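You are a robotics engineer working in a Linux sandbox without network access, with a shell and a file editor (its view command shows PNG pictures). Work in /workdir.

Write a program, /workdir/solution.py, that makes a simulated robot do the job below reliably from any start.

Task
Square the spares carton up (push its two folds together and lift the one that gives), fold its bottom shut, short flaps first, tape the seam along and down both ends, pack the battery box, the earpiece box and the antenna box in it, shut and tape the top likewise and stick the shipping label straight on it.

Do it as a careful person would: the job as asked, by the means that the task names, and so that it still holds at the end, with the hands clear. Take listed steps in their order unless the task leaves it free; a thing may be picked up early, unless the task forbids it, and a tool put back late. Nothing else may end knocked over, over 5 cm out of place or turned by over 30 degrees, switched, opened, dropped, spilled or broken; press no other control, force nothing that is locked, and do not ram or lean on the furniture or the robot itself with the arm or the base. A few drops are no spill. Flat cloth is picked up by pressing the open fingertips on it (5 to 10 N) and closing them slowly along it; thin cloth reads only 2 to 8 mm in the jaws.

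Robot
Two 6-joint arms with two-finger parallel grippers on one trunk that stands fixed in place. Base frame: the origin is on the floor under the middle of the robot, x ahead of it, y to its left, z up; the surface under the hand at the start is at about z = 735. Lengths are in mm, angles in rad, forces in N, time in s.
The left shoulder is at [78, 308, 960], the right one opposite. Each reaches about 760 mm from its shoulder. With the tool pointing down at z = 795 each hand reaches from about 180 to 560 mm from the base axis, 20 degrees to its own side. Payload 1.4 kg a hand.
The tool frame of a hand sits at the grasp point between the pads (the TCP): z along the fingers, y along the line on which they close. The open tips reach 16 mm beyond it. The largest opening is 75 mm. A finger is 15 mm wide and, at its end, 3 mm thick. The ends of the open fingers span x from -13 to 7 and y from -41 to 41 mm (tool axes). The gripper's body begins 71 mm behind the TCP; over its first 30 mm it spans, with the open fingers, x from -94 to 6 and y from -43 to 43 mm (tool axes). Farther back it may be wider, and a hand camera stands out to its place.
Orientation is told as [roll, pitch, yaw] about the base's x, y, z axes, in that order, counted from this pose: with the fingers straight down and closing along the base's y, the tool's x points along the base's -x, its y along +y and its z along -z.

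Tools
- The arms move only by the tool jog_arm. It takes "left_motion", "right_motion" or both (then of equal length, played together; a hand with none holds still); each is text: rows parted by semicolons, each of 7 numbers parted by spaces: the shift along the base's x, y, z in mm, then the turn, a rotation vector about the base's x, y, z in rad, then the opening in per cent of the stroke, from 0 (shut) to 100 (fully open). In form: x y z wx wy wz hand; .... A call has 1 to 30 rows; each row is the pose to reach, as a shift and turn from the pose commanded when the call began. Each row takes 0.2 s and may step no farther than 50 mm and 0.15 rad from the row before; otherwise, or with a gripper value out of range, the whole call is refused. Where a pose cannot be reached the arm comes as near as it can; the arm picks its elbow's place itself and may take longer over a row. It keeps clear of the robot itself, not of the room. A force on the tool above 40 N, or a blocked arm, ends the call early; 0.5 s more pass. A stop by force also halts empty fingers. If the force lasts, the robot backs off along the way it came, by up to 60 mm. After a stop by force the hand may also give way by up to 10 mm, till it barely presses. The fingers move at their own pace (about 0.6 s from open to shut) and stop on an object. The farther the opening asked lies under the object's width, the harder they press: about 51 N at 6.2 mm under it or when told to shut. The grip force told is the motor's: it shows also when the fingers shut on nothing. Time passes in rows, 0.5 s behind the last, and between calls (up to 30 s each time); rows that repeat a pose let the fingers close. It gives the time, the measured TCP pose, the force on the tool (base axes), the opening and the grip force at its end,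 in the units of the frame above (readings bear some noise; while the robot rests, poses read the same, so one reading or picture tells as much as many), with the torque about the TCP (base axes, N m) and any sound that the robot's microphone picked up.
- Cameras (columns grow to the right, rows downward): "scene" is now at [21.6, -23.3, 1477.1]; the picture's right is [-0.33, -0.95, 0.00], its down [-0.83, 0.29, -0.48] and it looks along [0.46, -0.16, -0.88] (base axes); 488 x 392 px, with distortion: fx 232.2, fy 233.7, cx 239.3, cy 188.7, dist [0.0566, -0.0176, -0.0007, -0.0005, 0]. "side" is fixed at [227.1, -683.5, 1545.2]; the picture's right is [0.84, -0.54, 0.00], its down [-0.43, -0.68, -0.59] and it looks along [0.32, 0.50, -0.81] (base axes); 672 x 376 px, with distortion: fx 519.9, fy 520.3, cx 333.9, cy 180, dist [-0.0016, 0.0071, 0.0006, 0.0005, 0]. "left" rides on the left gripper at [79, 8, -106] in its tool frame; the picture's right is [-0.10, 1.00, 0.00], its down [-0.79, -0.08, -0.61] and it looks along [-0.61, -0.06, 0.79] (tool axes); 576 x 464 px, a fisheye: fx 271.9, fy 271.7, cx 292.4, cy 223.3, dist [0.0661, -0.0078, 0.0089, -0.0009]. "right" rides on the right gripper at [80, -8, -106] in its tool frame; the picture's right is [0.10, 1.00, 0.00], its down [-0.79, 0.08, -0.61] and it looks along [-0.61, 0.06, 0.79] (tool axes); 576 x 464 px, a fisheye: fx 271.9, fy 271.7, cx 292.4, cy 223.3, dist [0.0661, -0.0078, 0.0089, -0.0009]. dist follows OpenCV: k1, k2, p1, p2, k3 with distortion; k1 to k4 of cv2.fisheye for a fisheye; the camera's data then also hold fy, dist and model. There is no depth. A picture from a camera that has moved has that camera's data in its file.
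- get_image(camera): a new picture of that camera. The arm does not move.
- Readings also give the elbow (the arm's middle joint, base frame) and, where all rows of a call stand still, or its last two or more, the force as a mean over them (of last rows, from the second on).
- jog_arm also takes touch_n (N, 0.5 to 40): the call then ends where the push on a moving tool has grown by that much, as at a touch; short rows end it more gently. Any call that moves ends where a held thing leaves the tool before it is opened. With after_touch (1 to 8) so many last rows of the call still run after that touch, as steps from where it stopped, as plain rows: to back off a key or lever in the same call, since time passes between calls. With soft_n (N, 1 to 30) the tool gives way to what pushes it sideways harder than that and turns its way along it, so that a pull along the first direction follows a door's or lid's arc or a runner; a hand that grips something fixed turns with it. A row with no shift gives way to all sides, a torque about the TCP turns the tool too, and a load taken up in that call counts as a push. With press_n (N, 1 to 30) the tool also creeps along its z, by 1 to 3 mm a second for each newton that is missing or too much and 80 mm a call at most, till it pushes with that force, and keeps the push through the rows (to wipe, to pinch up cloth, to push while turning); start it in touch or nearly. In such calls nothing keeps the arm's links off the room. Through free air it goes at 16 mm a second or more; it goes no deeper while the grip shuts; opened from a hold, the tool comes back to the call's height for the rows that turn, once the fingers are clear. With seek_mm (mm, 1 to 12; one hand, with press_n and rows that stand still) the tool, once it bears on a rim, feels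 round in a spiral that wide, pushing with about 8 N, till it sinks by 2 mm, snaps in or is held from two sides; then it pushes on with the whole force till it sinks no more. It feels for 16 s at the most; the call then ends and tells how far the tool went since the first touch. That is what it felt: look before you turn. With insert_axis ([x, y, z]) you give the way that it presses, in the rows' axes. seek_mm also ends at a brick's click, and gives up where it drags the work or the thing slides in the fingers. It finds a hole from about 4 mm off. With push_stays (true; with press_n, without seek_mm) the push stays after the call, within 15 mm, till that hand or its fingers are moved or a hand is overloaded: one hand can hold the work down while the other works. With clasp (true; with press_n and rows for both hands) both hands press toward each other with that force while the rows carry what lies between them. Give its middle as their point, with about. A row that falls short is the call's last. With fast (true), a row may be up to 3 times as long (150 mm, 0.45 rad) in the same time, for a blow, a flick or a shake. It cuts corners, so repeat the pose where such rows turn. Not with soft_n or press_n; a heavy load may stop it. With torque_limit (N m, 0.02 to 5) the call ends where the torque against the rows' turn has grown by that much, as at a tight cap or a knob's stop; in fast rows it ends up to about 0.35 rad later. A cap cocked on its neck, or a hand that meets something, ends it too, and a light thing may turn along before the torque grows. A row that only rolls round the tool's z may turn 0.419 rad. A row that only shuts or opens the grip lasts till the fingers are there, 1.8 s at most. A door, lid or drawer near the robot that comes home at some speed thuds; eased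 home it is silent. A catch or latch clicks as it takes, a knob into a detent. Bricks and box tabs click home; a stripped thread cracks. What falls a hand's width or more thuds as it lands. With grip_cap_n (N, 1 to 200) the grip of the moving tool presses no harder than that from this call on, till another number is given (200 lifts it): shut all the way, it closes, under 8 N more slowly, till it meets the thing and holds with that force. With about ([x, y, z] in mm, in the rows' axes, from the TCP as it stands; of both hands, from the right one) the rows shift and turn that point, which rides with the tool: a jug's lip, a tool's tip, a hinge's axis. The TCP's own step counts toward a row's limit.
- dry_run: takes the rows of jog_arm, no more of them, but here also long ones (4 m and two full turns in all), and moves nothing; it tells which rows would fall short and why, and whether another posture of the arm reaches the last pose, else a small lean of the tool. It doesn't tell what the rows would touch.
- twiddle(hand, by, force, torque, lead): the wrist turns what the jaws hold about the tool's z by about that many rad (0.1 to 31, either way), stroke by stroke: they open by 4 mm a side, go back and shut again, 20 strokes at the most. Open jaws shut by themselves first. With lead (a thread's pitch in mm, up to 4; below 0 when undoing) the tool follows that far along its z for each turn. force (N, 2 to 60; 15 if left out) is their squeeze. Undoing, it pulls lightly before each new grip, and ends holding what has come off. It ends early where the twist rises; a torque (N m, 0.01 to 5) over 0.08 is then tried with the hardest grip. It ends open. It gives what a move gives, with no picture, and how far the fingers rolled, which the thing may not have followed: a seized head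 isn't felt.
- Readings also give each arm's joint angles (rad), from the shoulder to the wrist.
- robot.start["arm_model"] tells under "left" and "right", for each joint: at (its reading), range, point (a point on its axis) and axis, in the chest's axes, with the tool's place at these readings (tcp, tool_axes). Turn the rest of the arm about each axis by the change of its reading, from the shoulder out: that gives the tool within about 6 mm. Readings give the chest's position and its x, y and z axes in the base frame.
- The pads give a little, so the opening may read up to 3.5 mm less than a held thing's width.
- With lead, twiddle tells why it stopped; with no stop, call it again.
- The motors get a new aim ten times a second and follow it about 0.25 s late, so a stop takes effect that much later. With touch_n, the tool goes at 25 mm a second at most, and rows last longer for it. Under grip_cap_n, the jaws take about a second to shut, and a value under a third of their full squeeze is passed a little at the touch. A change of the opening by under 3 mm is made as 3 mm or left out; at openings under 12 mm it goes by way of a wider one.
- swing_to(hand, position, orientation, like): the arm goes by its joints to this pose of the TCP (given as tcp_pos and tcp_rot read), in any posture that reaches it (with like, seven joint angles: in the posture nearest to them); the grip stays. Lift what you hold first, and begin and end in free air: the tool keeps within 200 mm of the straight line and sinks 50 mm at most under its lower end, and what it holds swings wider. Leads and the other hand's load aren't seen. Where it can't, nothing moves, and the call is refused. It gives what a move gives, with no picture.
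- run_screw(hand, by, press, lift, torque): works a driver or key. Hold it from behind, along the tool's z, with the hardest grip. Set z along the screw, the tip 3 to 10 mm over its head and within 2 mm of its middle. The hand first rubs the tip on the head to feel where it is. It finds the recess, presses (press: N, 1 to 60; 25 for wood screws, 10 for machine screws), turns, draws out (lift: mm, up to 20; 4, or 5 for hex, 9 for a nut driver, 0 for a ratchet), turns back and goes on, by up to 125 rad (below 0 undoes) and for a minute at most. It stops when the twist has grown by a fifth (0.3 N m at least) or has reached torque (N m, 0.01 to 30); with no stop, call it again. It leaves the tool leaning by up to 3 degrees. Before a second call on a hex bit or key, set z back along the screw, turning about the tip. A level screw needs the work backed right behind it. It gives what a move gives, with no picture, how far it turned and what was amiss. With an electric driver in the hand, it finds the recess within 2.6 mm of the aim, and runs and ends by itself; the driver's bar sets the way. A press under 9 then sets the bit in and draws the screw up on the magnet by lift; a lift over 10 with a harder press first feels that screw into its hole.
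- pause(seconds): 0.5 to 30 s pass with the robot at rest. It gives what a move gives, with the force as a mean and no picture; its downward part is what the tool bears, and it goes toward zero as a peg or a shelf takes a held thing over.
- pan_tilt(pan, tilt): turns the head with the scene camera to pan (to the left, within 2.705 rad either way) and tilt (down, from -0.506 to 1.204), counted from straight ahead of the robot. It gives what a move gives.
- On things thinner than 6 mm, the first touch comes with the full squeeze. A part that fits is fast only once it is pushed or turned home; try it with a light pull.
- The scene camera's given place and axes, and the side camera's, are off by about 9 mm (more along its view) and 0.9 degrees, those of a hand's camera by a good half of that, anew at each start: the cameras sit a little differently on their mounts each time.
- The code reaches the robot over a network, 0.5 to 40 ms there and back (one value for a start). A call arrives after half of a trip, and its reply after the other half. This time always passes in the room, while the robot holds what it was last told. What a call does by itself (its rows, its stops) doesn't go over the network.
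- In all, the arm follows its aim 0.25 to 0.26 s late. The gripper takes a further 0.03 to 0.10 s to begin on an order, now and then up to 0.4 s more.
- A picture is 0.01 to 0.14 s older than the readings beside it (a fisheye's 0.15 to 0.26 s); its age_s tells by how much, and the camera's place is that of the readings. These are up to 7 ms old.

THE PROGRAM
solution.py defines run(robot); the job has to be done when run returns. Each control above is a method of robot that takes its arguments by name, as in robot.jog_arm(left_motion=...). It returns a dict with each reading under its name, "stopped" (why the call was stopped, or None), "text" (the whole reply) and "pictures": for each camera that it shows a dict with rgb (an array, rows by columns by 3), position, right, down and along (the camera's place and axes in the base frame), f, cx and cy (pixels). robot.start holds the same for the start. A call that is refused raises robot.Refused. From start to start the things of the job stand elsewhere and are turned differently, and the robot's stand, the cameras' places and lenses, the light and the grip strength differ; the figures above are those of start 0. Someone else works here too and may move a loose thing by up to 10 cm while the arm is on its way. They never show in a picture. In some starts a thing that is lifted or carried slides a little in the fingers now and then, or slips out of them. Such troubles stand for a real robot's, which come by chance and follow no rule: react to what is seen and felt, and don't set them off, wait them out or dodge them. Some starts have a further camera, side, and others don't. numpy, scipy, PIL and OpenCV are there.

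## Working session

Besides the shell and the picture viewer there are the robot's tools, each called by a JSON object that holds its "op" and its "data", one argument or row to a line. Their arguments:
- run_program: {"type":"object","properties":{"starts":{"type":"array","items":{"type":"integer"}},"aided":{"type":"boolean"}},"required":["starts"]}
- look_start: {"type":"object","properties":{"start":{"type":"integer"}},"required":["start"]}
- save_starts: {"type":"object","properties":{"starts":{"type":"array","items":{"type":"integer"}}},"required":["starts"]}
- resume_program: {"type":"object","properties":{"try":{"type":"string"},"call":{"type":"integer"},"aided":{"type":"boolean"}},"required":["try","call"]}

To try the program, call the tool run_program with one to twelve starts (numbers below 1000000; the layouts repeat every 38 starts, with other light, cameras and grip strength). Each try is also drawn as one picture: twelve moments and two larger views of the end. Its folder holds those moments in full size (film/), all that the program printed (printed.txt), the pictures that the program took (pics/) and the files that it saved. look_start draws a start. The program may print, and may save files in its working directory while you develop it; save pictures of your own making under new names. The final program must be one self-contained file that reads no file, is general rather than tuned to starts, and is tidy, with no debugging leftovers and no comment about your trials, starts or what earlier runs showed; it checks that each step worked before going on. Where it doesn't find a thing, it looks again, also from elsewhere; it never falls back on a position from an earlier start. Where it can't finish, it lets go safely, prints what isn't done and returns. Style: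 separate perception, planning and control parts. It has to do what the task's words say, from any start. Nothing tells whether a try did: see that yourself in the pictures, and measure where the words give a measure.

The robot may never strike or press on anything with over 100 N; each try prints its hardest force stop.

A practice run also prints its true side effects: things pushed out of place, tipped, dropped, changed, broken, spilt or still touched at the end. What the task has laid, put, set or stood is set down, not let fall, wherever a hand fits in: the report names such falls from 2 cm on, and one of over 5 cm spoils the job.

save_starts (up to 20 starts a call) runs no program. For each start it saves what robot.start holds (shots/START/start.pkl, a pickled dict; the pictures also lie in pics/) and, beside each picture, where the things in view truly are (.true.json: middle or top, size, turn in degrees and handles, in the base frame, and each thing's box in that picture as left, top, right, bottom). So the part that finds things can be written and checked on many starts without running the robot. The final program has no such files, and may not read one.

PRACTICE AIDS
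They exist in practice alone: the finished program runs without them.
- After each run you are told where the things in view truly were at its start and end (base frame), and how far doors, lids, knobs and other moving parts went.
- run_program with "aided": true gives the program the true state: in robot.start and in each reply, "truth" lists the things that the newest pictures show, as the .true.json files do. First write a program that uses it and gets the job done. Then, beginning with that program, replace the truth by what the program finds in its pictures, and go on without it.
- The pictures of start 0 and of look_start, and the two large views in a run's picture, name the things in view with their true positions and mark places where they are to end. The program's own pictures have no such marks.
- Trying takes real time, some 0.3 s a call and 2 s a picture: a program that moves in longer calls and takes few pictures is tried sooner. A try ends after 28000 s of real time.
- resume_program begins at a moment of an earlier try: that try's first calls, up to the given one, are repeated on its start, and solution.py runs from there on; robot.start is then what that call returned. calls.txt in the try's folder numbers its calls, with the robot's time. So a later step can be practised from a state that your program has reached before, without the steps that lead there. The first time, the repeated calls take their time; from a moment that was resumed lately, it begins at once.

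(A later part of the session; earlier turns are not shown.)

```bash
cd /workdir; cat src/geometry.py src/things.py
```

```text
"""Squares a flat carton up, tapes its bottom, packs three boxes, tapes the top and sticks the label on.

Lengths are in mm and forces in N. Angles are in degrees, but for those of the joints, which are in rad.
The parts: geometry, the things of the job, perception, planning, control, and the steps of the job.
"""
import re
from contextlib import suppress
from dataclasses import dataclass, replace
from functools import partial
from itertools import combinations, permutations, product

import cv2
import numpy as np
from scipy.optimize import least_squares
from scipy.spatial.transform import Rotation

# ======================================================================================================================
# Geometry
# ======================================================================================================================

EX, EY, EZ = np.eye(3)
ZERO = np.zeros(3)
DOWN = np.diag([-1.0, 1.0, -1.0])                       # tool axes with the fingers straight down
AHEAD = np.array([[0, 0, 1.0], [0, 1, 0], [-1, 0, 0]])  # tool axes with all joints at zero
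HANDS = ('left', 'right')
OTHER = {'left': 'right', 'right': 'left'}
ARM_FOOT = {'left': np.array([60.0, 300.0, 960.0]), 'right': np.array([60.0, -300.0, 960.0])}
LOWEST = np.array([-2.58, -1.535, -1.535, -1.535, -1.535, -2.059])
HIGHEST = np.array([2.58, 2.059, 1.483, 1.535, 1.535, 2.059])
UPPER_ARM, FOREARM, FOREARM_BEND = 264.0, np.hypot(245, 60), np.arctan2(60, 245)
TIP = 16.0                                              # from the TCP to the fingertips
HAND_CAMERA = np.array([79.0, 0.0, -106.0])             # in tool axes
STROKE = 0.75                                           # mm of opening for one per cent


class Failed(Exception):
    """A step could not be done; the text says what was amiss."""


@dataclass(frozen=True)
class Flaw:
    """How an arm differs from what its motors read: by an angle in each joint, and by a shift as a whole."""
    angles: np.ndarray
    shift: np.ndarray


FLAWS = dict.fromkeys(HANDS, Flaw(np.zeros(6), ZERO))   # as far as they have been measured


def vec(*numbers):
    return np.array(numbers, float)


def norm(v):
    return np.linalg.norm(v, axis=-1)


def unit(v):
    return v / norm(v)[..., None]


def sin(angle):
    return np.sin(np.radians(angle))


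def cos(angle):
    return np.cos(np.radians(angle))


def ramp(value, low, high):
    return np.clip((value - low) / (high - low), 0, 1)


def heading(v):
    return np.degrees(np.arctan2(v[1], v[0]))


def wrapped(angle, period=360):
    return (angle + period / 2) % period - period / 2


def spin(axis, radians):
    """Rotation matrices about a coordinate axis, for one angle or an array of them."""
    c, s = np.cos(radians), np.sin(radians)
    R = np.zeros(np.shape(radians) + (3, 3))
    i, j = (axis + 1) % 3, (axis + 2) % 3
    R[..., axis, axis], R[..., i, i], R[..., j, j], R[..., j, i], R[..., i, j] = 1, c, c, s, -s
    return R


def rx(angle):
    return spin(0, np.radians(angle))


def ry(angle):
    return spin(1, np.radians(angle))


def rz(angle):
    return spin(2, np.radians(angle))


def from_rotvec(v):
    return Rotation.from_rotvec(v).as_matrix()


def rotvec(R):
    return Rotation.from_matrix(R).as_rotvec()


def frame(z, x):
    """Axes with this z, and with their x as near to this x as can be."""
    z = unit(z)
    x = unit(x - z * (x @ z))
    return np.column_stack([x, np.cross(z, x), z])


def attitude(tilt, toward, roll=0.0):
    """Tool axes: the fingers tilted from straight down toward a heading, then rolled about themselves."""
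    return rz(toward) @ ry(-np.asarray(tilt)) @ DOWN @ rz(roll)


def grid(*choices):
    """One column for each list of choices, with a row for each of their combinations."""
    return np.array(list(product(*choices)), float).T


def between(a, b, share):
    """The pose a share of the way from pose a to pose b."""
    return a[0] + (b[0] - a[0]) * share, from_rotvec(rotvec(b[1] @ a[1].T) * share) @ a[1]


def outline(faces, count=10):
    """Points on the edges of faces."""
    share = np.linspace(0, 1, count, endpoint=False)[:, None, None, None]
    return (faces * (1 - share) + np.roll(faces, -1, 1) * share).reshape(-1, 3)


def links(hand, joints):
    """Shoulder, elbow, start of the forearm, wrist, wrist hub and TCP, and the tool's axes, for joints (..., 6)."""
    R = spin(2, joints[..., 0])
    shoulder = ARM_FOOT[hand] + FLAWS[hand].shift + R @ vec(20, 0, 0)
    R = R @ spin(1, joints[..., 1])
    elbow = shoulder + R @ vec(0, 0, UPPER_ARM)
    R = R @ spin(1, joints[..., 2])
    fore, wrist = elbow + R @ vec(40, 0, 55), elbow + R @ vec(245, 0, 60)
    R = R @ spin(1, joints[..., 3])
    hub = wrist + R @ vec(74, 0, 0)
    R = R @ spin(2, -joints[..., 4]) @ spin(0, joints[..., 5])
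    return shoulder, elbow, fore, wrist, hub, hub + R @ vec(166.3, 0, -44), R @ AHEAD


def tool_pose(hand, joints):
    return links(hand, joints)[5:]


def solve(hand, p, R):
    """The joints for tool poses (..., 3), (..., 3, 3), and their least margin to a limit: below 0 is out of reach."""
    hub = p - 166.3 * R[..., 2] - 44 * R[..., 0] - ARM_FOOT[hand] - FLAWS[hand].shift
    swing = np.arctan2(hub[..., 1], hub[..., 0])
    M = spin(2, -swing) @ R @ AHEAD.T
    pitch = np.arctan2(-M[..., 2, 0], M[..., 0, 0])
    out, up = np.hypot(hub[..., 0], hub[..., 1]) - 20 - 74 * np.cos(pitch), hub[..., 2] + 74 * np.sin(pitch)
    span = np.hypot(out, up)
    bend = np.arccos(np.clip((span ** 2 - UPPER_ARM ** 2 - FOREARM ** 2) / (2 * UPPER_ARM * FOREARM), -1, 1))
    shoulder = np.arctan2(out, up) - np.arctan2(FOREARM * np.sin(bend), UPPER_ARM + FOREARM * np.cos(bend))
    elbow = bend - np.pi / 2 + FOREARM_BEND
    joints = np.stack([swing, shoulder, elbow, pitch - shoulder - elbow, -np.arcsin(np.clip(M[..., 1, 0], -1, 1)),
                       np.arctan2(-M[..., 1, 2], M[..., 1, 1])], -1)
    motors = joints - FLAWS[hand].angles
    margin = np.minimum(motors - LOWEST, HIGHEST - motors).min(-1)
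    return joints, np.minimum(margin, (UPPER_ARM + FOREARM - 8 - span) / 100)


def true_joints(hand, p, R):
    """Where the joints really are when this tool pose is read."""
    return solve(hand, p + FLAWS[hand].shift, R)[0] + FLAWS[hand].angles


def jacobian(hand, joints):
    """6 x 6: the TCP's shift and turn for a unit turn of each joint."""
    shoulder, elbow, _, wrist, hub, p, R = links(hand, joints)
    pitch_axis = spin(2, joints[0]) @ EY
    axes = [EZ, pitch_axis, pitch_axis, pitch_axis, np.cross(pitch_axis, unit(hub - wrist)), R[:, 2]]
    at = [ARM_FOOT[hand] + FLAWS[hand].shift, shoulder, elbow, wrist, hub, hub]
    return np.column_stack([np.r_[np.cross(axis, p - point), axis] for axis, point in zip(axes, at)])


def beyond(points, half):
    """How far points lie outside a box with these half sizes round the origin; below 0 is inside."""
    excess = np.abs(points) - half
    return norm(np.maximum(excess, 0)) + np.minimum(excess.max(-1), 0)


class Block:
    """A box in the room: its middle, its axes and its half sizes."""

    def __init__(self, middle, R, half):
        self.middle, self.R, self.half = np.array(middle, float), R, np.array(half, float)

    def gap(self, points):
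        return beyond((points - self.middle) @ self.R, self.half)

    def grown(self, by):
        """The block with its upright sides set farther out."""
        return Block(self.middle, self.R, self.half + (by, by, 0))

    def sunk(self, depth):
        return Block(self.middle - depth * EZ, self.R, self.half)

    def faces(self):
        """The six faces, each as four corners."""
        square = vec((-1, -1), (1, -1), (1, 1), (-1, 1))
        unit_faces = np.array([np.insert(square, axis, side, 1) for axis in range(3) for side in (-1, 1)])
        return self.middle + (unit_faces * self.half) @ self.R.T


class Disc:
    """A round thing that lies flat."""

    def __init__(self, middle, radius, half_height):
        self.middle, self.half = middle, vec(radius, half_height)

    def gap(self, points):
        off = points - self.middle
        return beyond(np.stack([norm(off[..., :2]), off[..., 2]], -1), self.half)


class Balls:
    """A body in the room, covered by balls."""

    def __init__(self, middles, radii):
        self.middles, self.radii = middles.reshape(-1, 3), np.broadcast_to(radii, middles.shape[:-1]).ravel()

    def gap(self, points):
        squares = (points ** 2).sum(-1)[..., None] - 2 * points @ self.middles.T + (self.middles ** 2).sum(-1)
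        return (np.sqrt(np.maximum(squares, 0)) - self.radii).min(-1)


PLATFORM = Block((-32, 0, 593), np.eye(3), (200, 390, 300))
MAST = Block((0, 0, 1250), np.eye(3), (50, 50, 350))
HAND_BALLS = vec((-44, 0, -200, 42), (-44, 0, -150, 42), (-66, 0, -92, 42), (-26, 0, -92, 42),
                 (79, 0, -106, 20), (35, 0, -125, 14))
FINGER_BALLS = vec((-3, 2, 9, 8), (-8, 5, -8, 13), (-18, 9, -32, 20), (-34, 12, -58, 26))
ARM_RADII = vec(40, 40, 40, 40, 37, 37, 37, 37, 40, 39)


def tool_balls(grip, held=None):
    """Balls (x, y, z, radius in tool axes) that cover the hand at this opening, and what it holds."""
    finger = FINGER_BALLS + vec(0, grip * STROKE / 2, 0, 0)
    return np.vstack([HAND_BALLS, finger, finger * vec(1, -1, 1, 1)] + ([] if held is None else [held]))


def arm_balls(hand, joints, tool):
    """The middles (..., n, 3) and radii (n) of balls that cover an arm, from the shoulder out, and its tool."""
    shoulder, elbow, fore, wrist, hub, p, R = links(hand, joints)
    motor = hub + 70 * np.cross(unit(hub - wrist), spin(2, joints[..., 0]) @ EY)
    arm = [shoulder + (elbow - shoulder) * share for share in (0.3, 0.55, 0.8, 1)]
    arm += [fore + (wrist - fore) * share for share in (0, 0.25, 0.5, 0.75, 1)] + [motor]
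    middles = np.concatenate([np.stack(arm, -2), p[..., None, :] + tool[:, :3] @ np.swapaxes(R, -1, -2)], -2)
    return middles, np.r_[ARM_RADII, tool[:, 3]]
from geometry import *

# ======================================================================================================================
# The things of the job
# ======================================================================================================================

TABLE = 735.0
HALF_LONG, HALF_WIDE, FLAP = 123.5, 88.5, 85.0          # the carton's outside
RIM_BOTTOM_UP, RIM_UPRIGHT = 920.0, 836.0               # height of the upper flaps' creases
SIDES = {'left': -EX, 'right': EX, 'front': -EY, 'back': EY}
SHORT_FLAPS, LONG_FLAPS = ('right', 'left'), ('back', 'front')
BOX_SIZES = {'battery box': (90, 52, 28), 'earpiece box': (70, 50, 32), 'antenna box': (120, 34, 26)}
LABEL_LONG, LABEL_WIDE, FEEDER_TOP = 114.0, 76.0, 810.0


def sheet(corner, one_way, other_way):
    return np.array([corner, corner + one_way, corner + one_way + other_way, corner + other_way])


def at_spots(spots, points):
    """Where points of a thing (k, 3) lie when it stands at each of these spots (..., 3: x, y, yaw)."""
    return spots[..., None, :] * vec(1, 1, 0) + TABLE * EZ + points @ rz(-spots[..., 2])


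@dataclass(frozen=True)
class Placed:
    """A thing's place on the table. Its own axes are a (along it), b (across it) and z."""
    x: float
    y: float
    yaw: float

    @property
    def xy(self):
        return vec(self.x, self.y)

    @property
    def spot(self):
        return vec(self.x, self.y, self.yaw)

    @property
    def R(self):
        return rz(self.yaw)

    @property
    def a(self):
        return self.R[:, 0]

    @property
    def b(self):
        return self.R[:, 1]

    @property
    def origin(self):
        return vec(self.x, self.y, TABLE)

    def at(self, along, across=0.0, up=0.0):
        return self.world(vec(along, across, up))

    def world(self, points):
        return self.origin + points @ self.R.T

    def local(self, points):
        return (points - self.origin) @ self.R

    def put(self, spot):
        return replace(self, x=spot.x, y=spot.y, yaw=spot.yaw)

    def shifted(self, shift):
        return replace(self, x=self.x + shift[0], y=self.y + shift[1])

    def toward(self, spot, share):
        x, y = self.xy + (spot.xy - self.xy) * share
        return replace(self, x=x, y=y, yaw=self.yaw + wrapped(spot.yaw - self.yaw) * share)

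    def near(self, spot, distance, angle):
        return norm(self.xy - spot.xy) < distance and abs(wrapped(self.yaw - spot.yaw)) < angle

    def block(self, middle, half):
        return Block(self.at(*middle), self.R, half)

    def faces(self):
        return np.concatenate([block.faces() for block in self.blocks()])


@dataclass(frozen=True)
class Table(Placed):
    """The table, placed by its front left corner."""

    def faces(self):
        return self.world(sheet(ZERO, 300 * EX, -800 * EY))[None]

    def blocks(self):
        return [self.block((450, -900, -35), (450, 900, 35))]

    def inside(self, points):
        """How far points lie from the front and left edges."""
        local = self.local(points)
        return np.minimum(local[..., 0], -local[..., 1])


@dataclass(frozen=True)
class Leaflet(Placed):
    """The leaflet, placed by the middle of its foot; it leans back along a."""

    def faces(self):
        return self.world(sheet(-210 * EY, 420 * EY, vec(67, 0, 132)))[None]

    def blocks(self):
        return [Block(self.at(93, 0, 120), self.R @ ry(27), (30, 210, 150))]


@dataclass(frozen=True)
class Feeder(Placed):
    """The label feeder, placed by the middle of the label that it offers at its end toward -a."""

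    def blocks(self):
        return [self.block((26, 0, 37.5), (59, 60, 37.5)), self.block((-45, 0, 75), (12, LABEL_WIDE / 2, 2))]

    def faces(self):
        """Its body, without the label's free end."""
        return self.blocks()[0].faces()


@dataclass(frozen=True)
class Label(Placed):
    z: float = FEEDER_TOP

    def faces(self):
        corner = vec(-LABEL_LONG / 2, -LABEL_WIDE / 2, self.z - TABLE)
        return self.world(sheet(corner, LABEL_LONG * EX, LABEL_WIDE * EY))[None]

    def blocks(self):
        return [self.block((0, 0, self.z - TABLE), (LABEL_LONG / 2, LABEL_WIDE / 2, 1))]


@dataclass(frozen=True)
class Box(Placed):
    name: str = ''
    floor: float = TABLE

    @property
    def size(self):
        return vec(*BOX_SIZES[self.name])

    @property
    def opening(self):
        """How far the fingers open to take it."""
        return min(100, (self.size[1] + 26) / STROKE)

    def blocks(self):
        return [self.block((0, 0, self.floor - TABLE + self.size[2] / 2), self.size / 2)]


@dataclass(frozen=True)
class Gun(Placed):
    """The tape gun, lying on its side; a points from the handle to the roller and b to the roll and the blade."""
    MIDDLE = 29.0
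    ROLL, ROLLER, HANDLE = vec(31, 7.5, 0), vec(140, -49.5, 0), vec(-93, -17, 0)
    GRIP, BALANCE, WEIGHT = vec(-54, -17, -4), vec(33, -5, 0), 4.4
    BALLS = vec((31, 7.5, 0, 58), (140, -49.5, 15, 14), (140, -49.5, -15, 14), (120, -35, 15, 18), (120, -35, -15, 18),
                (92, -25, 0, 30), (-90, -17, 0, 18), (-115, -17, 0, 18), (-140, -17, 0, 18))

    @property
    def origin(self):
        return vec(self.x, self.y, TABLE + self.MIDDLE)

    def blocks(self):
        return [self.block(self.HANDLE, (60, 11, 16)), Disc(self.world(self.ROLL), 55, self.MIDDLE),
                self.block((112, -35, 0), (42, 28, self.MIDDLE))]

    def faces(self):
        """The handle and the roll."""
        rim = self.ROLL + 24 * EZ + 55 * rz(np.arange(14) * 30.0)[:, :, 0]
        top = [[self.ROLL + 24 * EZ, *rim[i:i + 3]] for i in range(0, 12, 2)]
        side = [sheet(rim[i], rim[i + 1] - rim[i], -48 * EZ) for i in range(12)]
        return np.concatenate([self.blocks()[0].faces(), self.world(np.array(top + side))])


@dataclass(frozen=True)
class Tube(Placed):
    """The carton as it lies, placed by the middle of the long wall on the table; its top flaps point along b.

    Its short walls lean toward a and rise by the angle: that is 2 when it is flat and 90 when it is square.
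    """
    angle: float = 2.0
    HALF_FLOOR, WALL, HALF_DEEP = 120.0, 170.0, 136.0

    def section(self):
        """The corners of its outside, from the fold at -a round by the table."""
        rise = vec(cos(self.angle), 0, sin(self.angle)) * self.WALL + vec(0, 0, 7)
        foot = vec(self.HALF_FLOOR + 3 * sin(self.angle), 0, 0)
        return np.array([-foot, foot, foot + rise, -foot + rise])

    def faces(self):
        corners = self.section() - self.HALF_DEEP * EY
        sides = np.roll(corners, -1, 0) - corners
        return self.world(np.array([sheet(c, side, 2 * self.HALF_DEEP * EY) for c, side in zip(corners, sides)]))

    def blocks(self):
        low, high = self.section().min(0), self.section().max(0)
        return [self.block((low + high) / 2, (high - low) / 2 + self.HALF_DEEP * EY)]


@dataclass(frozen=True)
class Carton(Placed):
    """The carton as it stands, placed by the middle of its rim, with the angles of its upper flaps.

    A flap stands up at 0 and lies flat at 90. The skew turns the short walls out of square.
    """
    rim: float = RIM_BOTTOM_UP
    skew: float = 0.0
    left: float = 0.0
    right: float = 0.0
    front: float = 0.0
    back: float = 0.0

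    @property
    def origin(self):
        return vec(self.x, self.y, self.rim)

    @property
    def play(self):
        """About how far it may be out of square: a taped bottom or folded flaps hold it."""
        return 4.0 if self.rim == RIM_BOTTOM_UP and self.left + self.right < 120 else 0.5

    def crease(self, side):
        """The middle of a flap's crease, axes there (outward, along it, up), and its half length."""
        short = side in SHORT_FLAPS
        outward = self.R @ rz(self.skew * short) @ SIDES[side]
        reach = self.R @ rz(self.skew * (not short)) @ SIDES[side] * ((HALF_LONG if short else HALF_WIDE) - 2)
        middle = self.origin + reach + (-2 if short else 2) * EZ
        return middle, frame(EZ, outward), HALF_WIDE if short else HALF_LONG

    def wall(self, side):
        middle, R, half = self.crease(side)
        height = middle[2] - TABLE
        return Block(middle - height / 2 * EZ, R, (2, half, height / 2))

    def flap(self, side):
        middle, R, half = self.crease(side)
        R = R @ ry(-getattr(self, side))
        return Block(middle + R[:, 2] * FLAP / 2, R, (2, half - 4, FLAP / 2))

    def blocks(self, without=()):
        return [part(side) for side in SIDES if side not in without for part in (self.wall, self.flap)]

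    def body(self):
        """The carton up to its rim, as one block."""
        height = self.rim + 4 - TABLE
        return self.block((0, 0, 4 - height / 2), (HALF_LONG, HALF_WIDE, height / 2))

    def faces(self):
        return np.array([block.faces()[1] for block in self.blocks()] + [self.body().faces()[4]])

    def shut(self):
        return replace(self, left=90, right=90, front=90, back=90)
```

```bash
cd /workdir; sed -n 325,428p src/job.py
```

```text
        arms.go(step=15, cap=200, left=[way.aim(1)] + [Aim(grip=25)] * 3)
        self.things['carton'] = spot
        arms.go(left=[Aim(*between((way.p[1], way.R[1]), (way.p[2], way.R[2]), share), grip)
                      for share, grip in ((0.25, 18), (0.5, 12), (0.75, 6), (1, 0), (1, 0), (1, 0))])
        self.check_pinch()
        arms.go(step=12, turn=0.05, left=[way.aim(i, push=row[4] * EZ) for i, row in enumerate(TIPPING[1:], 3)])
        arms.go(step=15, left=[Aim(grip=grip, push=ZERO) for grip in (8, 16, 24, 32, 40)] + [way.aim(-1)])

    # Folding flaps ----------------------------------------------------------------------------------------------------

    def fold_shut(self):
        carton = self.see_standing()
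        taping_spot = self.layout.taping[carton.rim]
        standing = [side for side in SHORT_FLAPS if not self.lies_flat(side)]
        if standing and carton.back < 30:
            way = short_folding_way(carton, standing[0], self.arms.around('right', 'carton'))
            spot = carton if way.score > 0.2 else self.layout.folding(carton, self.arms.obstacles('carton', 'table'))
            if way.score > 0 and carton.near(spot, 15, 4):
                self.fold_short_flap(standing[0], way)
            else:
                self.tow(spot)
        elif carton.back < 30 and not carton.near(taping_spot, 20, 5):
            self.tow(taping_spot)
        else:
            return self.fold_long_flaps()

    def lies_flat(self, side):
        """A short flap that springs back too far would jam the long ones, so it is overfolded twice if in doubt."""
        times = self.overfolded.count(side)
        return times > 0 and getattr(self.carton, side) > (84 if times == 1 else 66)

    def fold_short_flap(self, side, way):
        arms, angle = self.arms, getattr(self.carton, side)
        first = min(1 + np.abs(SHORT_FOLD[1:] - angle).argmin(), ON_TIPS)
        arms.loads['right'] = FINGERTIPS
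        arms.travel('right', Aim(way.p[first] + 28 * EZ, way.R[first], 0))
        self.unfolded.add(side)
        if first < ON_TIPS:
            arms.go(step=8, right=[way.aim(i, push=-7 * EZ) for i in range(first, ON_TIPS)])
            tip = way.tip(ON_TIPS) * vec(1, 1, 0) + arms.point('right') * EZ
            if tip[2] > way.tip(ON_TIPS - 1)[2] + 15:
                raise Failed(f'the {side} flap does not give')
            arms.go(rise=3, right=[tip_aim(tip, way.R[i], push=-2.5 * EZ) for i in (ON_TIPS - 1, ON_TIPS)])
        self.overfold_flap(side, way)
        arms.go(right=[way.aim(i, push=ZERO) for i in range(len(SHORT_FOLD) - 2, ON_TIPS - 4, -1)])
        self.things['carton'] = replace(self.carton, **{side: 88})

    def overfold_flap(self, side, way):
        """Holds a short flap far beyond flat for a while, so that it springs back to flat."""
        arms, down = self.arms, np.interp(SHORT_FOLD, (110, 160), (3, 5))
        for i in (ON_TIPS + 1, ON_TIPS + 2):
            for force in range(3, 17, 3):
                arms.go(step=8, right=way.aim(i, push=-force * EZ))
                if arms.point('right')[2] < way.tip(i)[2] + 5:
                    break
            else:
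                raise Failed(f'the {side} flap is stuck')
        arms.go(step=8, turn=0.06, right=[way.aim(i, push=-down[i] * EZ) for i in range(ON_TIPS + 3, len(down))])
        arms.pause(10)
        self.overfolded.append(side)

    def fold_long_flaps(self):
        standing = [side for side in LONG_FLAPS if getattr(self.carton, side) < 33]
        if standing:
            self.fold_long_flap(standing[0])
        return not standing

    def fold_long_flap(self, side):
        arms, outward = self.arms, self.carton.crease(side)[1][:, 0]
        way = workable(long_folding_way(self.carton, side, self.arms.around('left', 'carton')), 'fold a long flap')
        down = np.interp(LONG_FOLD, (0, 25, 45, 60, 90), (10, 11, 9, 14, 14))
        inward = np.interp(LONG_FOLD, (0, 10, 20, 45), (0, 3, 3, 0))
        arms.travel('left', way.aim(0, 0))
        self.unfolded.add(side)
        aims = [way.aim(i, 0, -down[i] * EZ - inward[i] * outward) for i in range(len(down))]
        for first, last in ((1, 1), (2, 4), (5, 5), (6, 6), (7, 9)):
            arms.go(step=10, turn=0.07, left=aims[first:last + 1])
            if arms.point('left')[2] > way.tip(last)[2] + (18 if last < 9 else 25):
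                self.overfolded = []
                raise Failed(f'the {side} flap does not give')
        if arms.point('left')[2] < self.carton.rim - 15:
            raise Failed(f'the fingertips slipped off the {side} flap')
        arms.pause(6)
        arms.go(left=[Aim(push=ZERO), Aim(way.p[-1] + 45 * EZ + 5 * outward),
                      Aim(way.p[-1] + 95 * EZ + 15 * outward, way.R[-3])])
        self.things['carton'], self.unfolded = replace(self.carton, **{side: 52}), set()

    # Taping -----------------------------------------------------------------------------------------------------------

    def tape(self):
        ajar = replace(self.carton, front=52, back=52), {side: (10, 52) for side in self.unfolded}
        carton, spot = self.see_carton(ajar, (self.carton.shut(), {})), self.layout.taping[self.carton.rim]
        self.unfolded = set()
        if carton.front > 80 and self.is_taped():
            return True
        if not self.fold_long_flaps():
            return False
        if not self.layout.suits_taping(carton):
            return self.drag_carton(spot)
        way = gun_way(self.see_gun(), self.arms.around('right', 'gun'))
        if way.score < 0.15 and not self.move_gun(self.layout.ready, 6):
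            return False
        self.take_gun(way)
        self.arms.go(right=Aim(self.arms.aims['right'].p + 60 * EZ))
```

```bash
cd /workdir; sed -n 1,420p src/planning.py
```

```text
from things import *

# ======================================================================================================================
# Planning: ways for the arms
# ======================================================================================================================

SHUT_HAND = tool_balls(0)
ENOUGH = 0.45                                           # a way with this score needs no bettering
TOWARD_MIDDLE = {'left': 1, 'right': -1}                # along the carton's a


@dataclass(frozen=True)
class Aim:
    """Where a hand is to be, its opening and the force that it is to exert there. What is left out stays."""
    p: np.ndarray = None
    R: np.ndarray = None
    grip: float = None
    push: np.ndarray = None

    def after(self, last):
        return replace(last, **{name: value for name, value in vars(self).items() if value is not None})


def tip_aim(tip, R, grip=None, push=None):
    return Aim(tip - TIP * R[:, 2], R, grip, push)


@dataclass(frozen=True)
class Way:
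    """Poses for a hand, one after another, and how well they suit its arm: 1 is roomy, below 0 impossible."""
    hand: str
    score: float
    p: np.ndarray
    R: np.ndarray

    def aim(self, index, grip=None, push=None):
        return Aim(self.p[index], self.R[index], grip, push)

    def tip(self, index):
        return self.p[index] + TIP * self.R[index][:, 2]

    def balls(self, tool, extra=0.0):
        middles, radii = arm_balls(self.hand, solve(self.hand, self.p, self.R)[0], tool)
        return Balls(middles, radii + extra)


def workable(way, what):
    if way.score <= 0:
        raise Failed(f'the {way.hand} arm has no room to {what}')
    return way


def clearance(hand, joints, tool, obstacles):
    """The least distance from an arm to the obstacles and to the robot itself."""
    middles, radii = arm_balls(hand, joints, tool)
    gaps = [(obstacle.gap(middles) - radii).min(-1) for obstacle in [*obstacles, MAST]]
    gaps.append((PLATFORM.gap(middles[..., 4:, :]) - radii[4:] - 5).min(-1))
    gaps.append((norm(middles[..., :3, None, :] - middles[..., None, 11:, :]) - 40 - radii[11:]).min((-1, -2)))
    gaps.append((norm(middles[..., 9:, :] - ARM_FOOT[hand]) - 60 - radii[9:]).min(-1))
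    return np.min(gaps, 0)


def ease(hand, p, R, tool, obstacles):
    """The scores of n ways of m poses each (p: n, m, 3; R: n, m, 3, 3)."""
    joints, margin = solve(hand, p, R)
    score = np.minimum(margin.min(-1) / 0.4, 1.5)
    score[np.abs(np.diff(joints, axis=1)).max((1, 2), initial=0) > 1.6] = -1
    good = score > 0
    if good.any():
        room = np.minimum(clearance(hand, joints[good], tool, obstacles).min(-1) / 30, 1.5)
        score[good] = np.minimum(score[good], room) + 0.1 * np.maximum(score[good], room) * (room > 0)
    return score


def room_ease(p, R, tool, obstacles):
    """The scores of the same ways by the room that these balls of the tool have, with no regard to the arm."""
    middles = p[..., None, :] + tool[:, :3] @ np.swapaxes(R, -1, -2)
    return np.min([(obstacle.gap(middles) - tool[:, 3]).min((1, 2)) for obstacle in obstacles], 0) / 30


def best_way(hand, p, R, tool, obstacles, limit=np.inf, liking=0.0):
    """The best of n ways. limit caps their scores, and liking is added to them for the choice."""
    R = np.broadcast_to(R, p.shape + (3,))
    scores = np.minimum(ease(hand, p, R, tool, obstacles), limit)
    best = np.argmax(scores + liking * (scores > 0.1))
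    return Way(hand, scores[best], p[best], R[best])


def tip_way(hand, tips, R, tool, obstacles, **options):
    return best_way(hand, tips - TIP * R[..., 2], R, tool, obstacles, **options)


def gliding_way(hand, p, R, obstacles, limit=np.inf):
    """Takes one of n poses at each of m stations (p: m, n, 3), so that the arm has room and the hand turns little."""
    stations, R = np.arange(len(p)), np.broadcast_to(R, p.shape + (3,))
    scores = ease(hand, p.reshape(-1, 1, 3), R.reshape(-1, 1, 3, 3), SHUT_HAND, obstacles).reshape(p.shape[:2])
    scores = np.minimum(scores, limit)
    kept = stations[:, None], np.argsort(-scores)[:, :250]
    scores, p, R = scores[kept], p[kept], R[kept]
    rolls, costs = solve(hand, p, R)[0][..., 5], np.exp(np.minimum(-scores / 0.2, 12))
    total, came_from = costs[0], []
    for i in stations[1:]:
        turning = 3 - R[i - 1].reshape(-1, 9) @ R[i].reshape(-1, 9).T
        options = total[:, None] + 2 * turning + 9 * (np.abs(rolls[i - 1][:, None] - rolls[i]) > 1.5)
        came_from.append(options.argmin(0))
        total = options.min(0) + costs[i]
    picks = [total.argmin()]
    for before in reversed(came_from):
        picks.insert(0, before[picks[0]])
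    return Way(hand, scores[stations, picks].min(), p[stations, picks], R[stations, picks])


def route(hand, start, goal, tool, obstacles, margin=25.0):
    """Joint angles along a short way that keeps clear, or None. Near its ends it may be as close as they are."""
    random, ends = np.random.default_rng(0), np.array([start, goal])
    end_gaps, end_places = clearance(hand, ends, tool, obstacles) - 3, tool_pose(hand, ends)[0]
    low, high = LOWEST + vec(0.1, 0.1, 0.6, 0.1, 0.2, 0.1), HIGHEST - vec(0.1, 0.1, 0.1, 0.1, 0.2, 0.1)

    def rate(ways, steps):
        share = np.linspace(0, 1, steps)[:, None]
        joints = (ways[:, :-1, None] * (1 - share) + ways[:, 1:, None] * share).reshape(len(ways), -1, 6)
        places = tool_pose(hand, joints)[0]
        wanted = np.minimum(margin, (end_gaps + 0.25 * norm(places[..., None, :] - end_places)).min(-1))
        lack = np.maximum(wanted - clearance(hand, joints, tool, obstacles), 0).max(-1)
        return lack, (norm(np.diff(places, axis=1)) + 150 * norm(np.diff(joints, axis=1))).sum(-1) + 300 * lack

    way = np.linspace(start, goal, 5)
    lack = rate(way[None], 12)[0][0]
    if lack == 0:
        return ends
    for spread in (0.5, 0.5, 0.35, 0.25, 0.15, 0.1, 0.06, 0.6, 0.6, 0.4, 0.4, 0.25, 0.15, 0.1, 0.05):
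        noise = 0.6 * random.normal(size=(99, 1, 6)) + 0.5 * random.normal(size=(99, 3, 6))
        ways = np.repeat(way[None], 100, 0)
        ways[1:, 1:-1] = np.clip(way[1:-1] + spread * noise * vec(0.6, 0.7, 0.7, 1, 1, 1), low, high)
        lacks, costs = rate(ways, 8)
        way, lack = ways[costs.argmin()], lacks[costs.argmin()]
        if lack < 2 and spread < 0.07:
            break
    return way if lack < 0.5 * margin else None


def viewing_aims(hand, flat, obstacles, count=10):
    """Poses over the work, as unlike as can be, from which a hand's camera sees the flat carton."""
    random, side = np.random.default_rng(0), TOWARD_MIDDLE[hand]
    R = attitude(*random.uniform((0, -80 - 30 * side, -180), (70, 80 - 30 * side, 180), (6000, 3)).T)
    p = random.uniform((330, -350 + 130 * side, 840), (560, 50 + 130 * side, 1040), (6000, 3)) - TIP * R[..., 2]
    rays = unit(outline(flat.blocks()[0].faces()[5:], 4) - (p + R @ HAND_CAMERA)[:, None]) @ R
    shown = ((rays @ vec(-0.5, 0, 0.87) > 0.66) & (rays @ vec(0.6, 0, 0.8) > 0)).mean(1)
    good = (ease(hand, p[:, None], R[:, None], tool_balls(100), obstacles) > 0.8) * shown
    kept = np.argsort(-good)[:min(150, np.count_nonzero(good))]
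    joints, picks = solve(hand, p[kept], R[kept])[0] * vec(2, 2, 2, 1, 1, 0.7), [0]
    while len(picks) < count:
        picks.append(norm(joints[:, None] - joints[picks]).min(1).argmax())
    return [Aim(p[kept[i]], R[kept[i]], 100) for i in sorted(picks, key=lambda i: joints[i, 5])]


def looking_way(hand, point, outward, obstacles, distance, aside):
    """A pose from which a hand's camera looks over the fingertips, as squarely as can be, at a point of a surface."""
    random = np.random.default_rng(0)
    R = attitude(*random.uniform((0, -180, -180), (75, 180, 180), (6000, 3)).T)
    rays = (R @ unit(random.uniform((-0.35, -aside, 1), (0, aside, 1), (6000, 3)))[..., None])[..., 0]
    p = point - distance * rays - R @ HAND_CAMERA
    return best_way(hand, p[:, None], R[:, None], tool_balls(100), obstacles, -rays @ outward - 0.3)


# ----------------------------------------------------------------------------------------------------------------------
# Moving things on the table


def lowered(obstacles, depth):
    """The obstacles, with the table and the flat carton sunk a little so that fingertips may come down to them."""
    return [o.sunk(depth) if isinstance(o, Block) and o.middle[2] < TABLE + 10 else o for o in obstacles]


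def pressing_way(hand, points, obstacles, hover=35):
    """A shut hand comes down on the first point, passes the others and rises. The fingertips' edges would not grip."""
    tips = np.vstack([points[0] + hover * EZ, points, points[-1] + hover * EZ])
    R = attitude(*grid(range(0, 41, 10), range(0, 360, 20), range(0, 360, 30)))
    R = R[np.abs(R[:, 2, 0]) < 0.36]
    return gliding_way(hand, tips[:, None] - TIP * R[..., 2], R, lowered(obstacles, 12))


def dragging_ways(thing, goal, points, obstacles, hover=35):
    """Both hands bear on points of a thing (in its own axes) and take it to the goal."""
    ways = {}
    for hand in HANDS:
        passed = np.array([thing.toward(goal, share).world(points[hand]) for share in np.linspace(0, 1, 5)])
        ways[hand] = pressing_way(hand, passed, obstacles, hover)
        obstacles = obstacles + [replace(ways[hand], p=ways[hand].p[1:-1:2], R=ways[hand].R[1:-1:2]).balls(SHUT_HAND, 20)]
    return ways


def flat_dragging_ways(flat, goal, obstacles):
    middle, leftward = vec(Tube.WALL / 2, 0, 11), EY @ flat.toward(goal, 0.5).R
    spread = leftward * min(150, 105 / max(abs(leftward[1]), 0.1))
    return dragging_ways(flat, goal, {'left': middle + spread, 'right': middle - spread}, obstacles)


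def shut_dragging_ways(carton, goal, obstacles):
    points = {'left': vec(-85, 45, 4), 'right': vec(70, -45, 4)}
    return dragging_ways(carton, goal, points, obstacles, 30 + 30 * cos(carton.front))


def moving_poses(thing, goal, points, R, hover, lift=0):
    """For n holds on a thing (in its own axes): over it, on it, lifted, half way, at the goal, down, and over it."""
    stations = [(thing.toward(goal, share), up) for share, up in
                ((0, hover), (0, 0), (0, lift), (0.5, lift), (1, lift), (1, 0), (1, hover))]
    return (np.stack([there.world(points) + up * EZ for there, up in stations], 1),
            np.stack([there.R @ R for there, _ in stations], 1))


def sliding_way(box, goal, obstacles):
    """The left hand takes a box by its sides and slides it to the goal, or as far toward it as one hold allows."""
    along, tilt, lean, turn, roll = grid((-0.25, 0, 0.25), range(-50, 51, 10), (-10, 0, 10), (-14, 0, 14), (0, 180))
    held, obstacles = rz(turn) @ rx(lean) @ attitude(tilt, 0, roll), lowered(obstacles, 14)
    points = np.outer(along, box.size[0] * EX) + 13 * EZ - TIP * held[..., 2]
    liking = -np.abs([along / 5, tilt / 1000, lean / 60, turn / 120]).sum(0)
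    for share in (1, 0.7, 0.4):
        p, R = moving_poses(box, box.toward(goal, share), points, held, 50)
        limit = room_ease(p[:, 1:2], R[:, 1:2], tool_balls(box.opening), obstacles) + 0.25
        way = best_way('left', p, R, tool_balls(box.opening - 45), obstacles, np.minimum(limit, 0.6), liking)
        if way.score > 0.1:
            break
    return way


def towing_way(carton, goal, obstacles):
    """The left hand pinches the upright back flap and takes the carton along by it."""
    along, across, up, tilt = grid(range(-100, -39, 15), [HALF_WIDE - 2], [66], (45, 55, 65))
    return best_way('left', *moving_poses(carton, goal, np.c_[along, across, up], attitude(tilt, 0), 45),
                    tool_balls(60), obstacles, liking=-np.abs(along + 70) / 60 - np.abs(tilt - 55) / 30)


# ----------------------------------------------------------------------------------------------------------------------
# Squaring the carton up and standing it on its top flaps

RAISING = (  # the wall's angle, the push between the hands, how far the tip lags under the fold, the hand's lean
    (2, 28, 3, 0), (4, 28, 3, 0), (7, 28, 3, 0), (11, 28, 3, 0), (22, 14, 8, 0), (32, 8, 10, 0), (45, 5, 14, 0.1),
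    (60, 3, 18, 0.2), (75, 2, 20, 0.3), (90, 2, 20, 0.3))
TIPPING = (  # the tilt of the carton, that of the pinched flap, the share of the way, the height, the lifting force
    (0, -20, 0, 0, 0), (10, -12, 0.1, 0, 0.5), (25, -8, 0.35, 2, 0.5), (40, -6, 0.6, 5, 0.7), (55, -5, 0.85, 8, 1),
    (65, -4, 1, 8, 1), (65, -3, 1, 0, 0), (73, -2, 1, 0, 0), (81, -1, 1, 0, -0.3), (89, -1, 1, 0, -0.5))


def backing_aim(tube, out, up, lean=0.7, push=None):
    """The left fingertips at the fold that stays on the table; they slant so as to meet the lower layer."""
    return tip_aim(tube.at(-Tube.HALF_FLOOR - out, 0, up), rz(10) @ frame(lean * tube.a - EZ, -tube.b), 0, push)


def raising_aim(tube, angle, out, lag, lean=0.0, push=None):
    """The right fingertips at the fold that rises; they stand so as to meet the upper layer."""
    tip = tube.at(Tube.HALF_FLOOR + Tube.WALL * cos(angle) + out, 0, 2 + Tube.WALL * sin(angle) - lag)
    fingers = (0.08 - 1.25 * lean) * tube.a + (0.05 + angle / 360) * tube.b - EZ
    return tip_aim(tip, frame(fingers, -tube.b), 0, push)


def overfolding_aim(tube, angle, force=0.0, down=0.0):
    """The right fingertips on the outside of the raised wall."""
    along, outward = cos(angle) * tube.a + sin(angle) * EZ, sin(angle) * tube.a - cos(angle) * EZ
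    tip = tube.at(Tube.HALF_FLOOR) + 150 * along + 4 * outward
    return tip_aim(tip, frame(0.3 * tube.b - 0.35 * tube.a - EZ, -tube.b), 0, -force * outward - down * EZ)


def way_through(hand, aims, tool, obstacles):
    return best_way(hand, np.array([[a.p for a in aims]]), np.array([[a.R for a in aims]]), tool, obstacles)


def squaring_ways(tube, obstacles):
    left = [backing_aim(tube, 25, 60), backing_aim(tube, 25, 2), backing_aim(tube, 3, 3, 1.5)]
    right = [raising_aim(tube, 0, 25, -60), raising_aim(tube, 0, 25, 0), raising_aim(tube, 45, 8, 14, 0.1),
             raising_aim(tube, 90, 10, 20, 0.3), overfolding_aim(tube, 133)]
    return [way_through(hand, aims, SHUT_HAND, lowered(obstacles, 20)) for hand, aims in zip(HANDS, (left, right))]


def squaring_line(tube, obstacles):
    """The tube, shifted so that its middle line lies where the hands have room to push, and the score of that."""
    def score(line):
        return min(ENOUGH, *(way.score for way in squaring_ways(line, obstacles)))

    line = max((tube.shifted(across * tube.b) for across in (0, -10, 10, -20)), key=score)
    return line, score(line)


def tube_nudging_way(tube, obstacles):
    """The fingertips push the near end of the right side, which turns the carton's bottom toward the left hand."""
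    return pressing_way('right', tube.world(grid((150, 118, 85), [-100], [40]).T),
                        obstacles + tube.shifted(-62 * tube.a).blocks())


def tipping_frames(tube, goal):
    """For each row of TIPPING, the tube's lower far edge, about which it tips, and its axes."""
    start, end = tube.at(0, 133), vec(goal.x, goal.y, TABLE) - 89 * goal.b
    return [(start + (end - start) * share + up * EZ, tube.toward(goal, share).R @ rx(-tilt))
            for tilt, _, share, up, _ in TIPPING]


def tipping_way(tube, goal, obstacles):
    """The left hand pinches the upper bottom flap: before it, on it, through TIPPING, and clear above it."""
    along, turn, roll = grid(range(-90, 41, 20), range(-80, 61, 10), (0, 180))
    held = rz(turn) @ frame(EY, -EX) @ rz(roll)
    hinge = np.c_[along, np.full_like(along, -181), np.full_like(along, 176)]
    frames = tipping_frames(tube, goal)
    p = [edge + (hinge + rx(row[1]) @ vec(0, -66, 0)) @ axes.T for (edge, axes), row in zip(frames, TIPPING)]
    R = [axes @ rx(row[1]) @ held for (_, axes), row in zip(frames, TIPPING)]
    on = frames[0][0] + (hinge - 66 * EY) @ tube.R.T
    clear = np.minimum(42 / cos(turn), (along + 140) / np.maximum(-sin(turn), 0.1))[:, None] + 10
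    p = np.stack([on - clear * (tube.R @ held)[..., 2] + 8 * EZ, on, *p, p[-1] - clear * R[-1][..., 2] + 10 * EZ], 1)
    R = np.stack([R[0], R[0], *R, R[-1]], 1)
    limit = room_ease(p[:, 1:2], R[:, 1:2], HAND_BALLS, replace(tube, angle=90).blocks()) + 0.3
    return best_way('left', p, R, tool_balls(10), obstacles, np.minimum(limit, 0.7), -np.abs(along + 20) / 300)


# ----------------------------------------------------------------------------------------------------------------------
# Folding flaps

SHORT_FOLD = vec(0, 0, 12, 25, 38, 52, 67, 76, 84, 95, 110, 128, 143, 156)
ON_TIPS = 7                                             # from this station on, the fingertips bear on the flap
LONG_FOLD = vec(0, 0, 10, 20, 32, 45, 57, 70, 82, 92)


def folding_way(hand, carton, side, angles, turned, choices, obstacles, liking=0.0):
    """Shut fingers lie across a flap's edge from inside and bear it down; then they turn and go on with their tips.

    choices: rows of the place along the crease, the first and last tilt, and the first and last heading from outward.
    """
    middle, axes, _ = carton.crease(side)
    outward, crease = axes[:, 0], axes[:, 1]
    place, tilt0, tilt1, off0, off1 = choices[:, :, None]
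    R = attitude(tilt0 + (tilt1 - tilt0) * turned, heading(outward) + off0 + (off1 - off0) * turned)
    along, outside = (ry(-angles) @ EZ) @ axes.T, (ry(-angles) @ EX) @ axes.T
    slant = R[..., 2] @ crease
    over = np.clip((R[..., 2] * outside).sum(-1) / np.sqrt(1 - slant ** 2), 0, 1)[..., None]
    place = place + 23 * slant[:, :1] / np.sqrt(1 - slant[:, :1] ** 2)
    tips = middle + 2 * EZ + place[..., None] * crease + (FLAP - 23 * np.sqrt(1 - over ** 2)) * along + (23 * over + 6) * outside
    tips[:, 0] += 25 * EZ
    return tip_way(hand, tips, R, SHUT_HAND, obstacles, liking=liking)


def short_folding_way(carton, side, obstacles):
    place, tilt0, tilt1, off, kept = grid((-20, 0, 20), (66, 70), (20, 30), range(-20, 21, 10), (0, 0.5, 1))
    deep = replace(carton, **{other: 130 for other in SHORT_FLAPS if getattr(carton, other) > 45})
    return folding_way('right', carton, side, SHORT_FOLD, np.interp(SHORT_FOLD, (67, 76, 110), (0, 0.66, 1)),
                       np.array([place, tilt0, tilt1, off, off * kept]), obstacles + deep.blocks(without=[side]),
                       tilt0 / 10 + tilt1 / 100 - np.abs(off) / 150)


def long_folding_way(carton, side, obstacles):
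    choices = grid((-85, -65, -45, -25), (66, 70, 74, 78), (30, 40, 50), (30, 40, 50, 60), (0, 0.5, 1))
    steep = np.tan(np.radians(choices[1])) * sin(choices[3]) > np.tan(np.radians(58))
    place, tilt0, tilt1, off, kept = choices[:, steep]
    sign = -SIDES[side][1]
    parts = [carton.body().sunk(14)] + ([carton.flap('front')] if side == 'back' else [])
    return folding_way('left', carton, side, LONG_FOLD, ramp(LONG_FOLD, 50, 90),
                       np.array([sign * place, tilt0, tilt1, sign * (90 - off), sign * (90 - off * kept)]), obstacles + parts)


# ----------------------------------------------------------------------------------------------------------------------
# Taping

ROLLER_RADIUS = 13.0
TAPING = (  # the roller's place along the seam and above the rim, and the gun's lean
    (175, -48, 12), (137, -48, 14), (137, 0, 18), (116, 22, 20), (50, 17, 35), (-30, 17, 38),
    (-85, 17, 42), (-150, 20, 42), (-150, -8, 43), (-150, -48, 44), (-137, -48, 31), (-180, 50, 35))
TAPING_GRASP = attitude(18, 0, 180)                     # tool axes in the gun's axes


def gun_balls(grasp, grip=Gun.GRIP):
    return np.c_[(Gun.BALLS[:, :3] - grip) @ grasp, Gun.BALLS[:, 3]]


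def gun_way(gun, obstacles):
    """Over the gun's handle and on it, in the grasp for taping."""
    grip = gun.world(Gun.GRIP)
    return best_way('right', np.array([[grip + 70 * EZ, grip]]), gun.R @ TAPING_GRASP, tool_balls(60),
                    lowered(obstacles, 20))


def gun_moving_way(gun, goal, obstacles):
    """The right hand takes the gun by its handle and carries it low over the table."""
    tilts, back = grid((20, 28, 36, 44), (0, 25, 50, 80))
    p, R = moving_poses(gun, goal, Gun.GRIP - np.outer(back, EX), attitude(tilts, 0), 55, 25)
    return best_way('right', p, R, tool_balls(60), lowered(obstacles, 20), 0.5, -tilts / 200 - back / 150)


def gun_nudging_way(gun, obstacles):
    """The fingertips push the end of the handle to the left, which turns the gun."""
    pivot = gun.world(Gun.BALANCE)
    beside = gun.world(Gun.HANDLE + vec(-40, -35, -4)) - pivot
    return pressing_way('right', pivot + rz(vec(0, -12, -24)) @ beside, obstacles + gun.blocks()[1:])


def roller_aim(carton, grasp, along, up, lean, across=0.0, push=None):
    """The gun stands on its roller, square to the seam, and leans by its handle toward the left end."""
    axes = carton.R @ np.column_stack([(sin(lean), 0, -cos(lean)), (cos(lean), 0, sin(lean)), -EY])
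    return Aim(carton.at(along, across, up) + axes @ (Gun.GRIP - Gun.ROLLER), axes @ grasp, 0, push)


def taping_way(carton, obstacles, stations=TAPING):
    aims = [roller_aim(carton, TAPING_GRASP, *station) for station in stations]
    return way_through('right', aims, tool_balls(30, gun_balls(TAPING_GRASP)), obstacles)


def holding_way(carton, tips, R, grip, stations, obstacles, liking):
    """The left hand comes down on the carton's top, out of the way of the right arm at these stations."""
    tips = carton.world(tips)[:, None] + vec(70, 35, 0)[:, None] * EZ
    p, R = tips - TIP * R[:, None, :, 2], np.repeat(R[:, None], 3, 1)
    middles, radii = arm_balls('left', solve('left', p[:, -1], R[:, -1])[0], tool_balls(grip))
    radii = radii + np.r_[[25] * 9, [18] * 3, [8] * (len(radii) - 12)]
    other = taping_way(carton, [], stations).balls(tool_balls(30, gun_balls(TAPING_GRASP)))
    limit = np.minimum((other.gap(middles) - radii).min(-1) / 30, room_ease(p, R, HAND_BALLS, [carton.body()])) + 0.5
    return best_way('left', p, R, tool_balls(grip), obstacles, limit, liking)


def seam_holding_way(carton, obstacles):
    """Open fingers hold one long flap each, while the tape is started."""
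    along, tilt = grid((-78, -70), (55, 60, 65))
    return holding_way(carton, np.c_[along, 0 * along, 0 * along + 10], carton.R @ attitude(tilt, 0), 100, TAPING[:5],
                       obstacles, -np.abs(tilt - 60) / 20)
```

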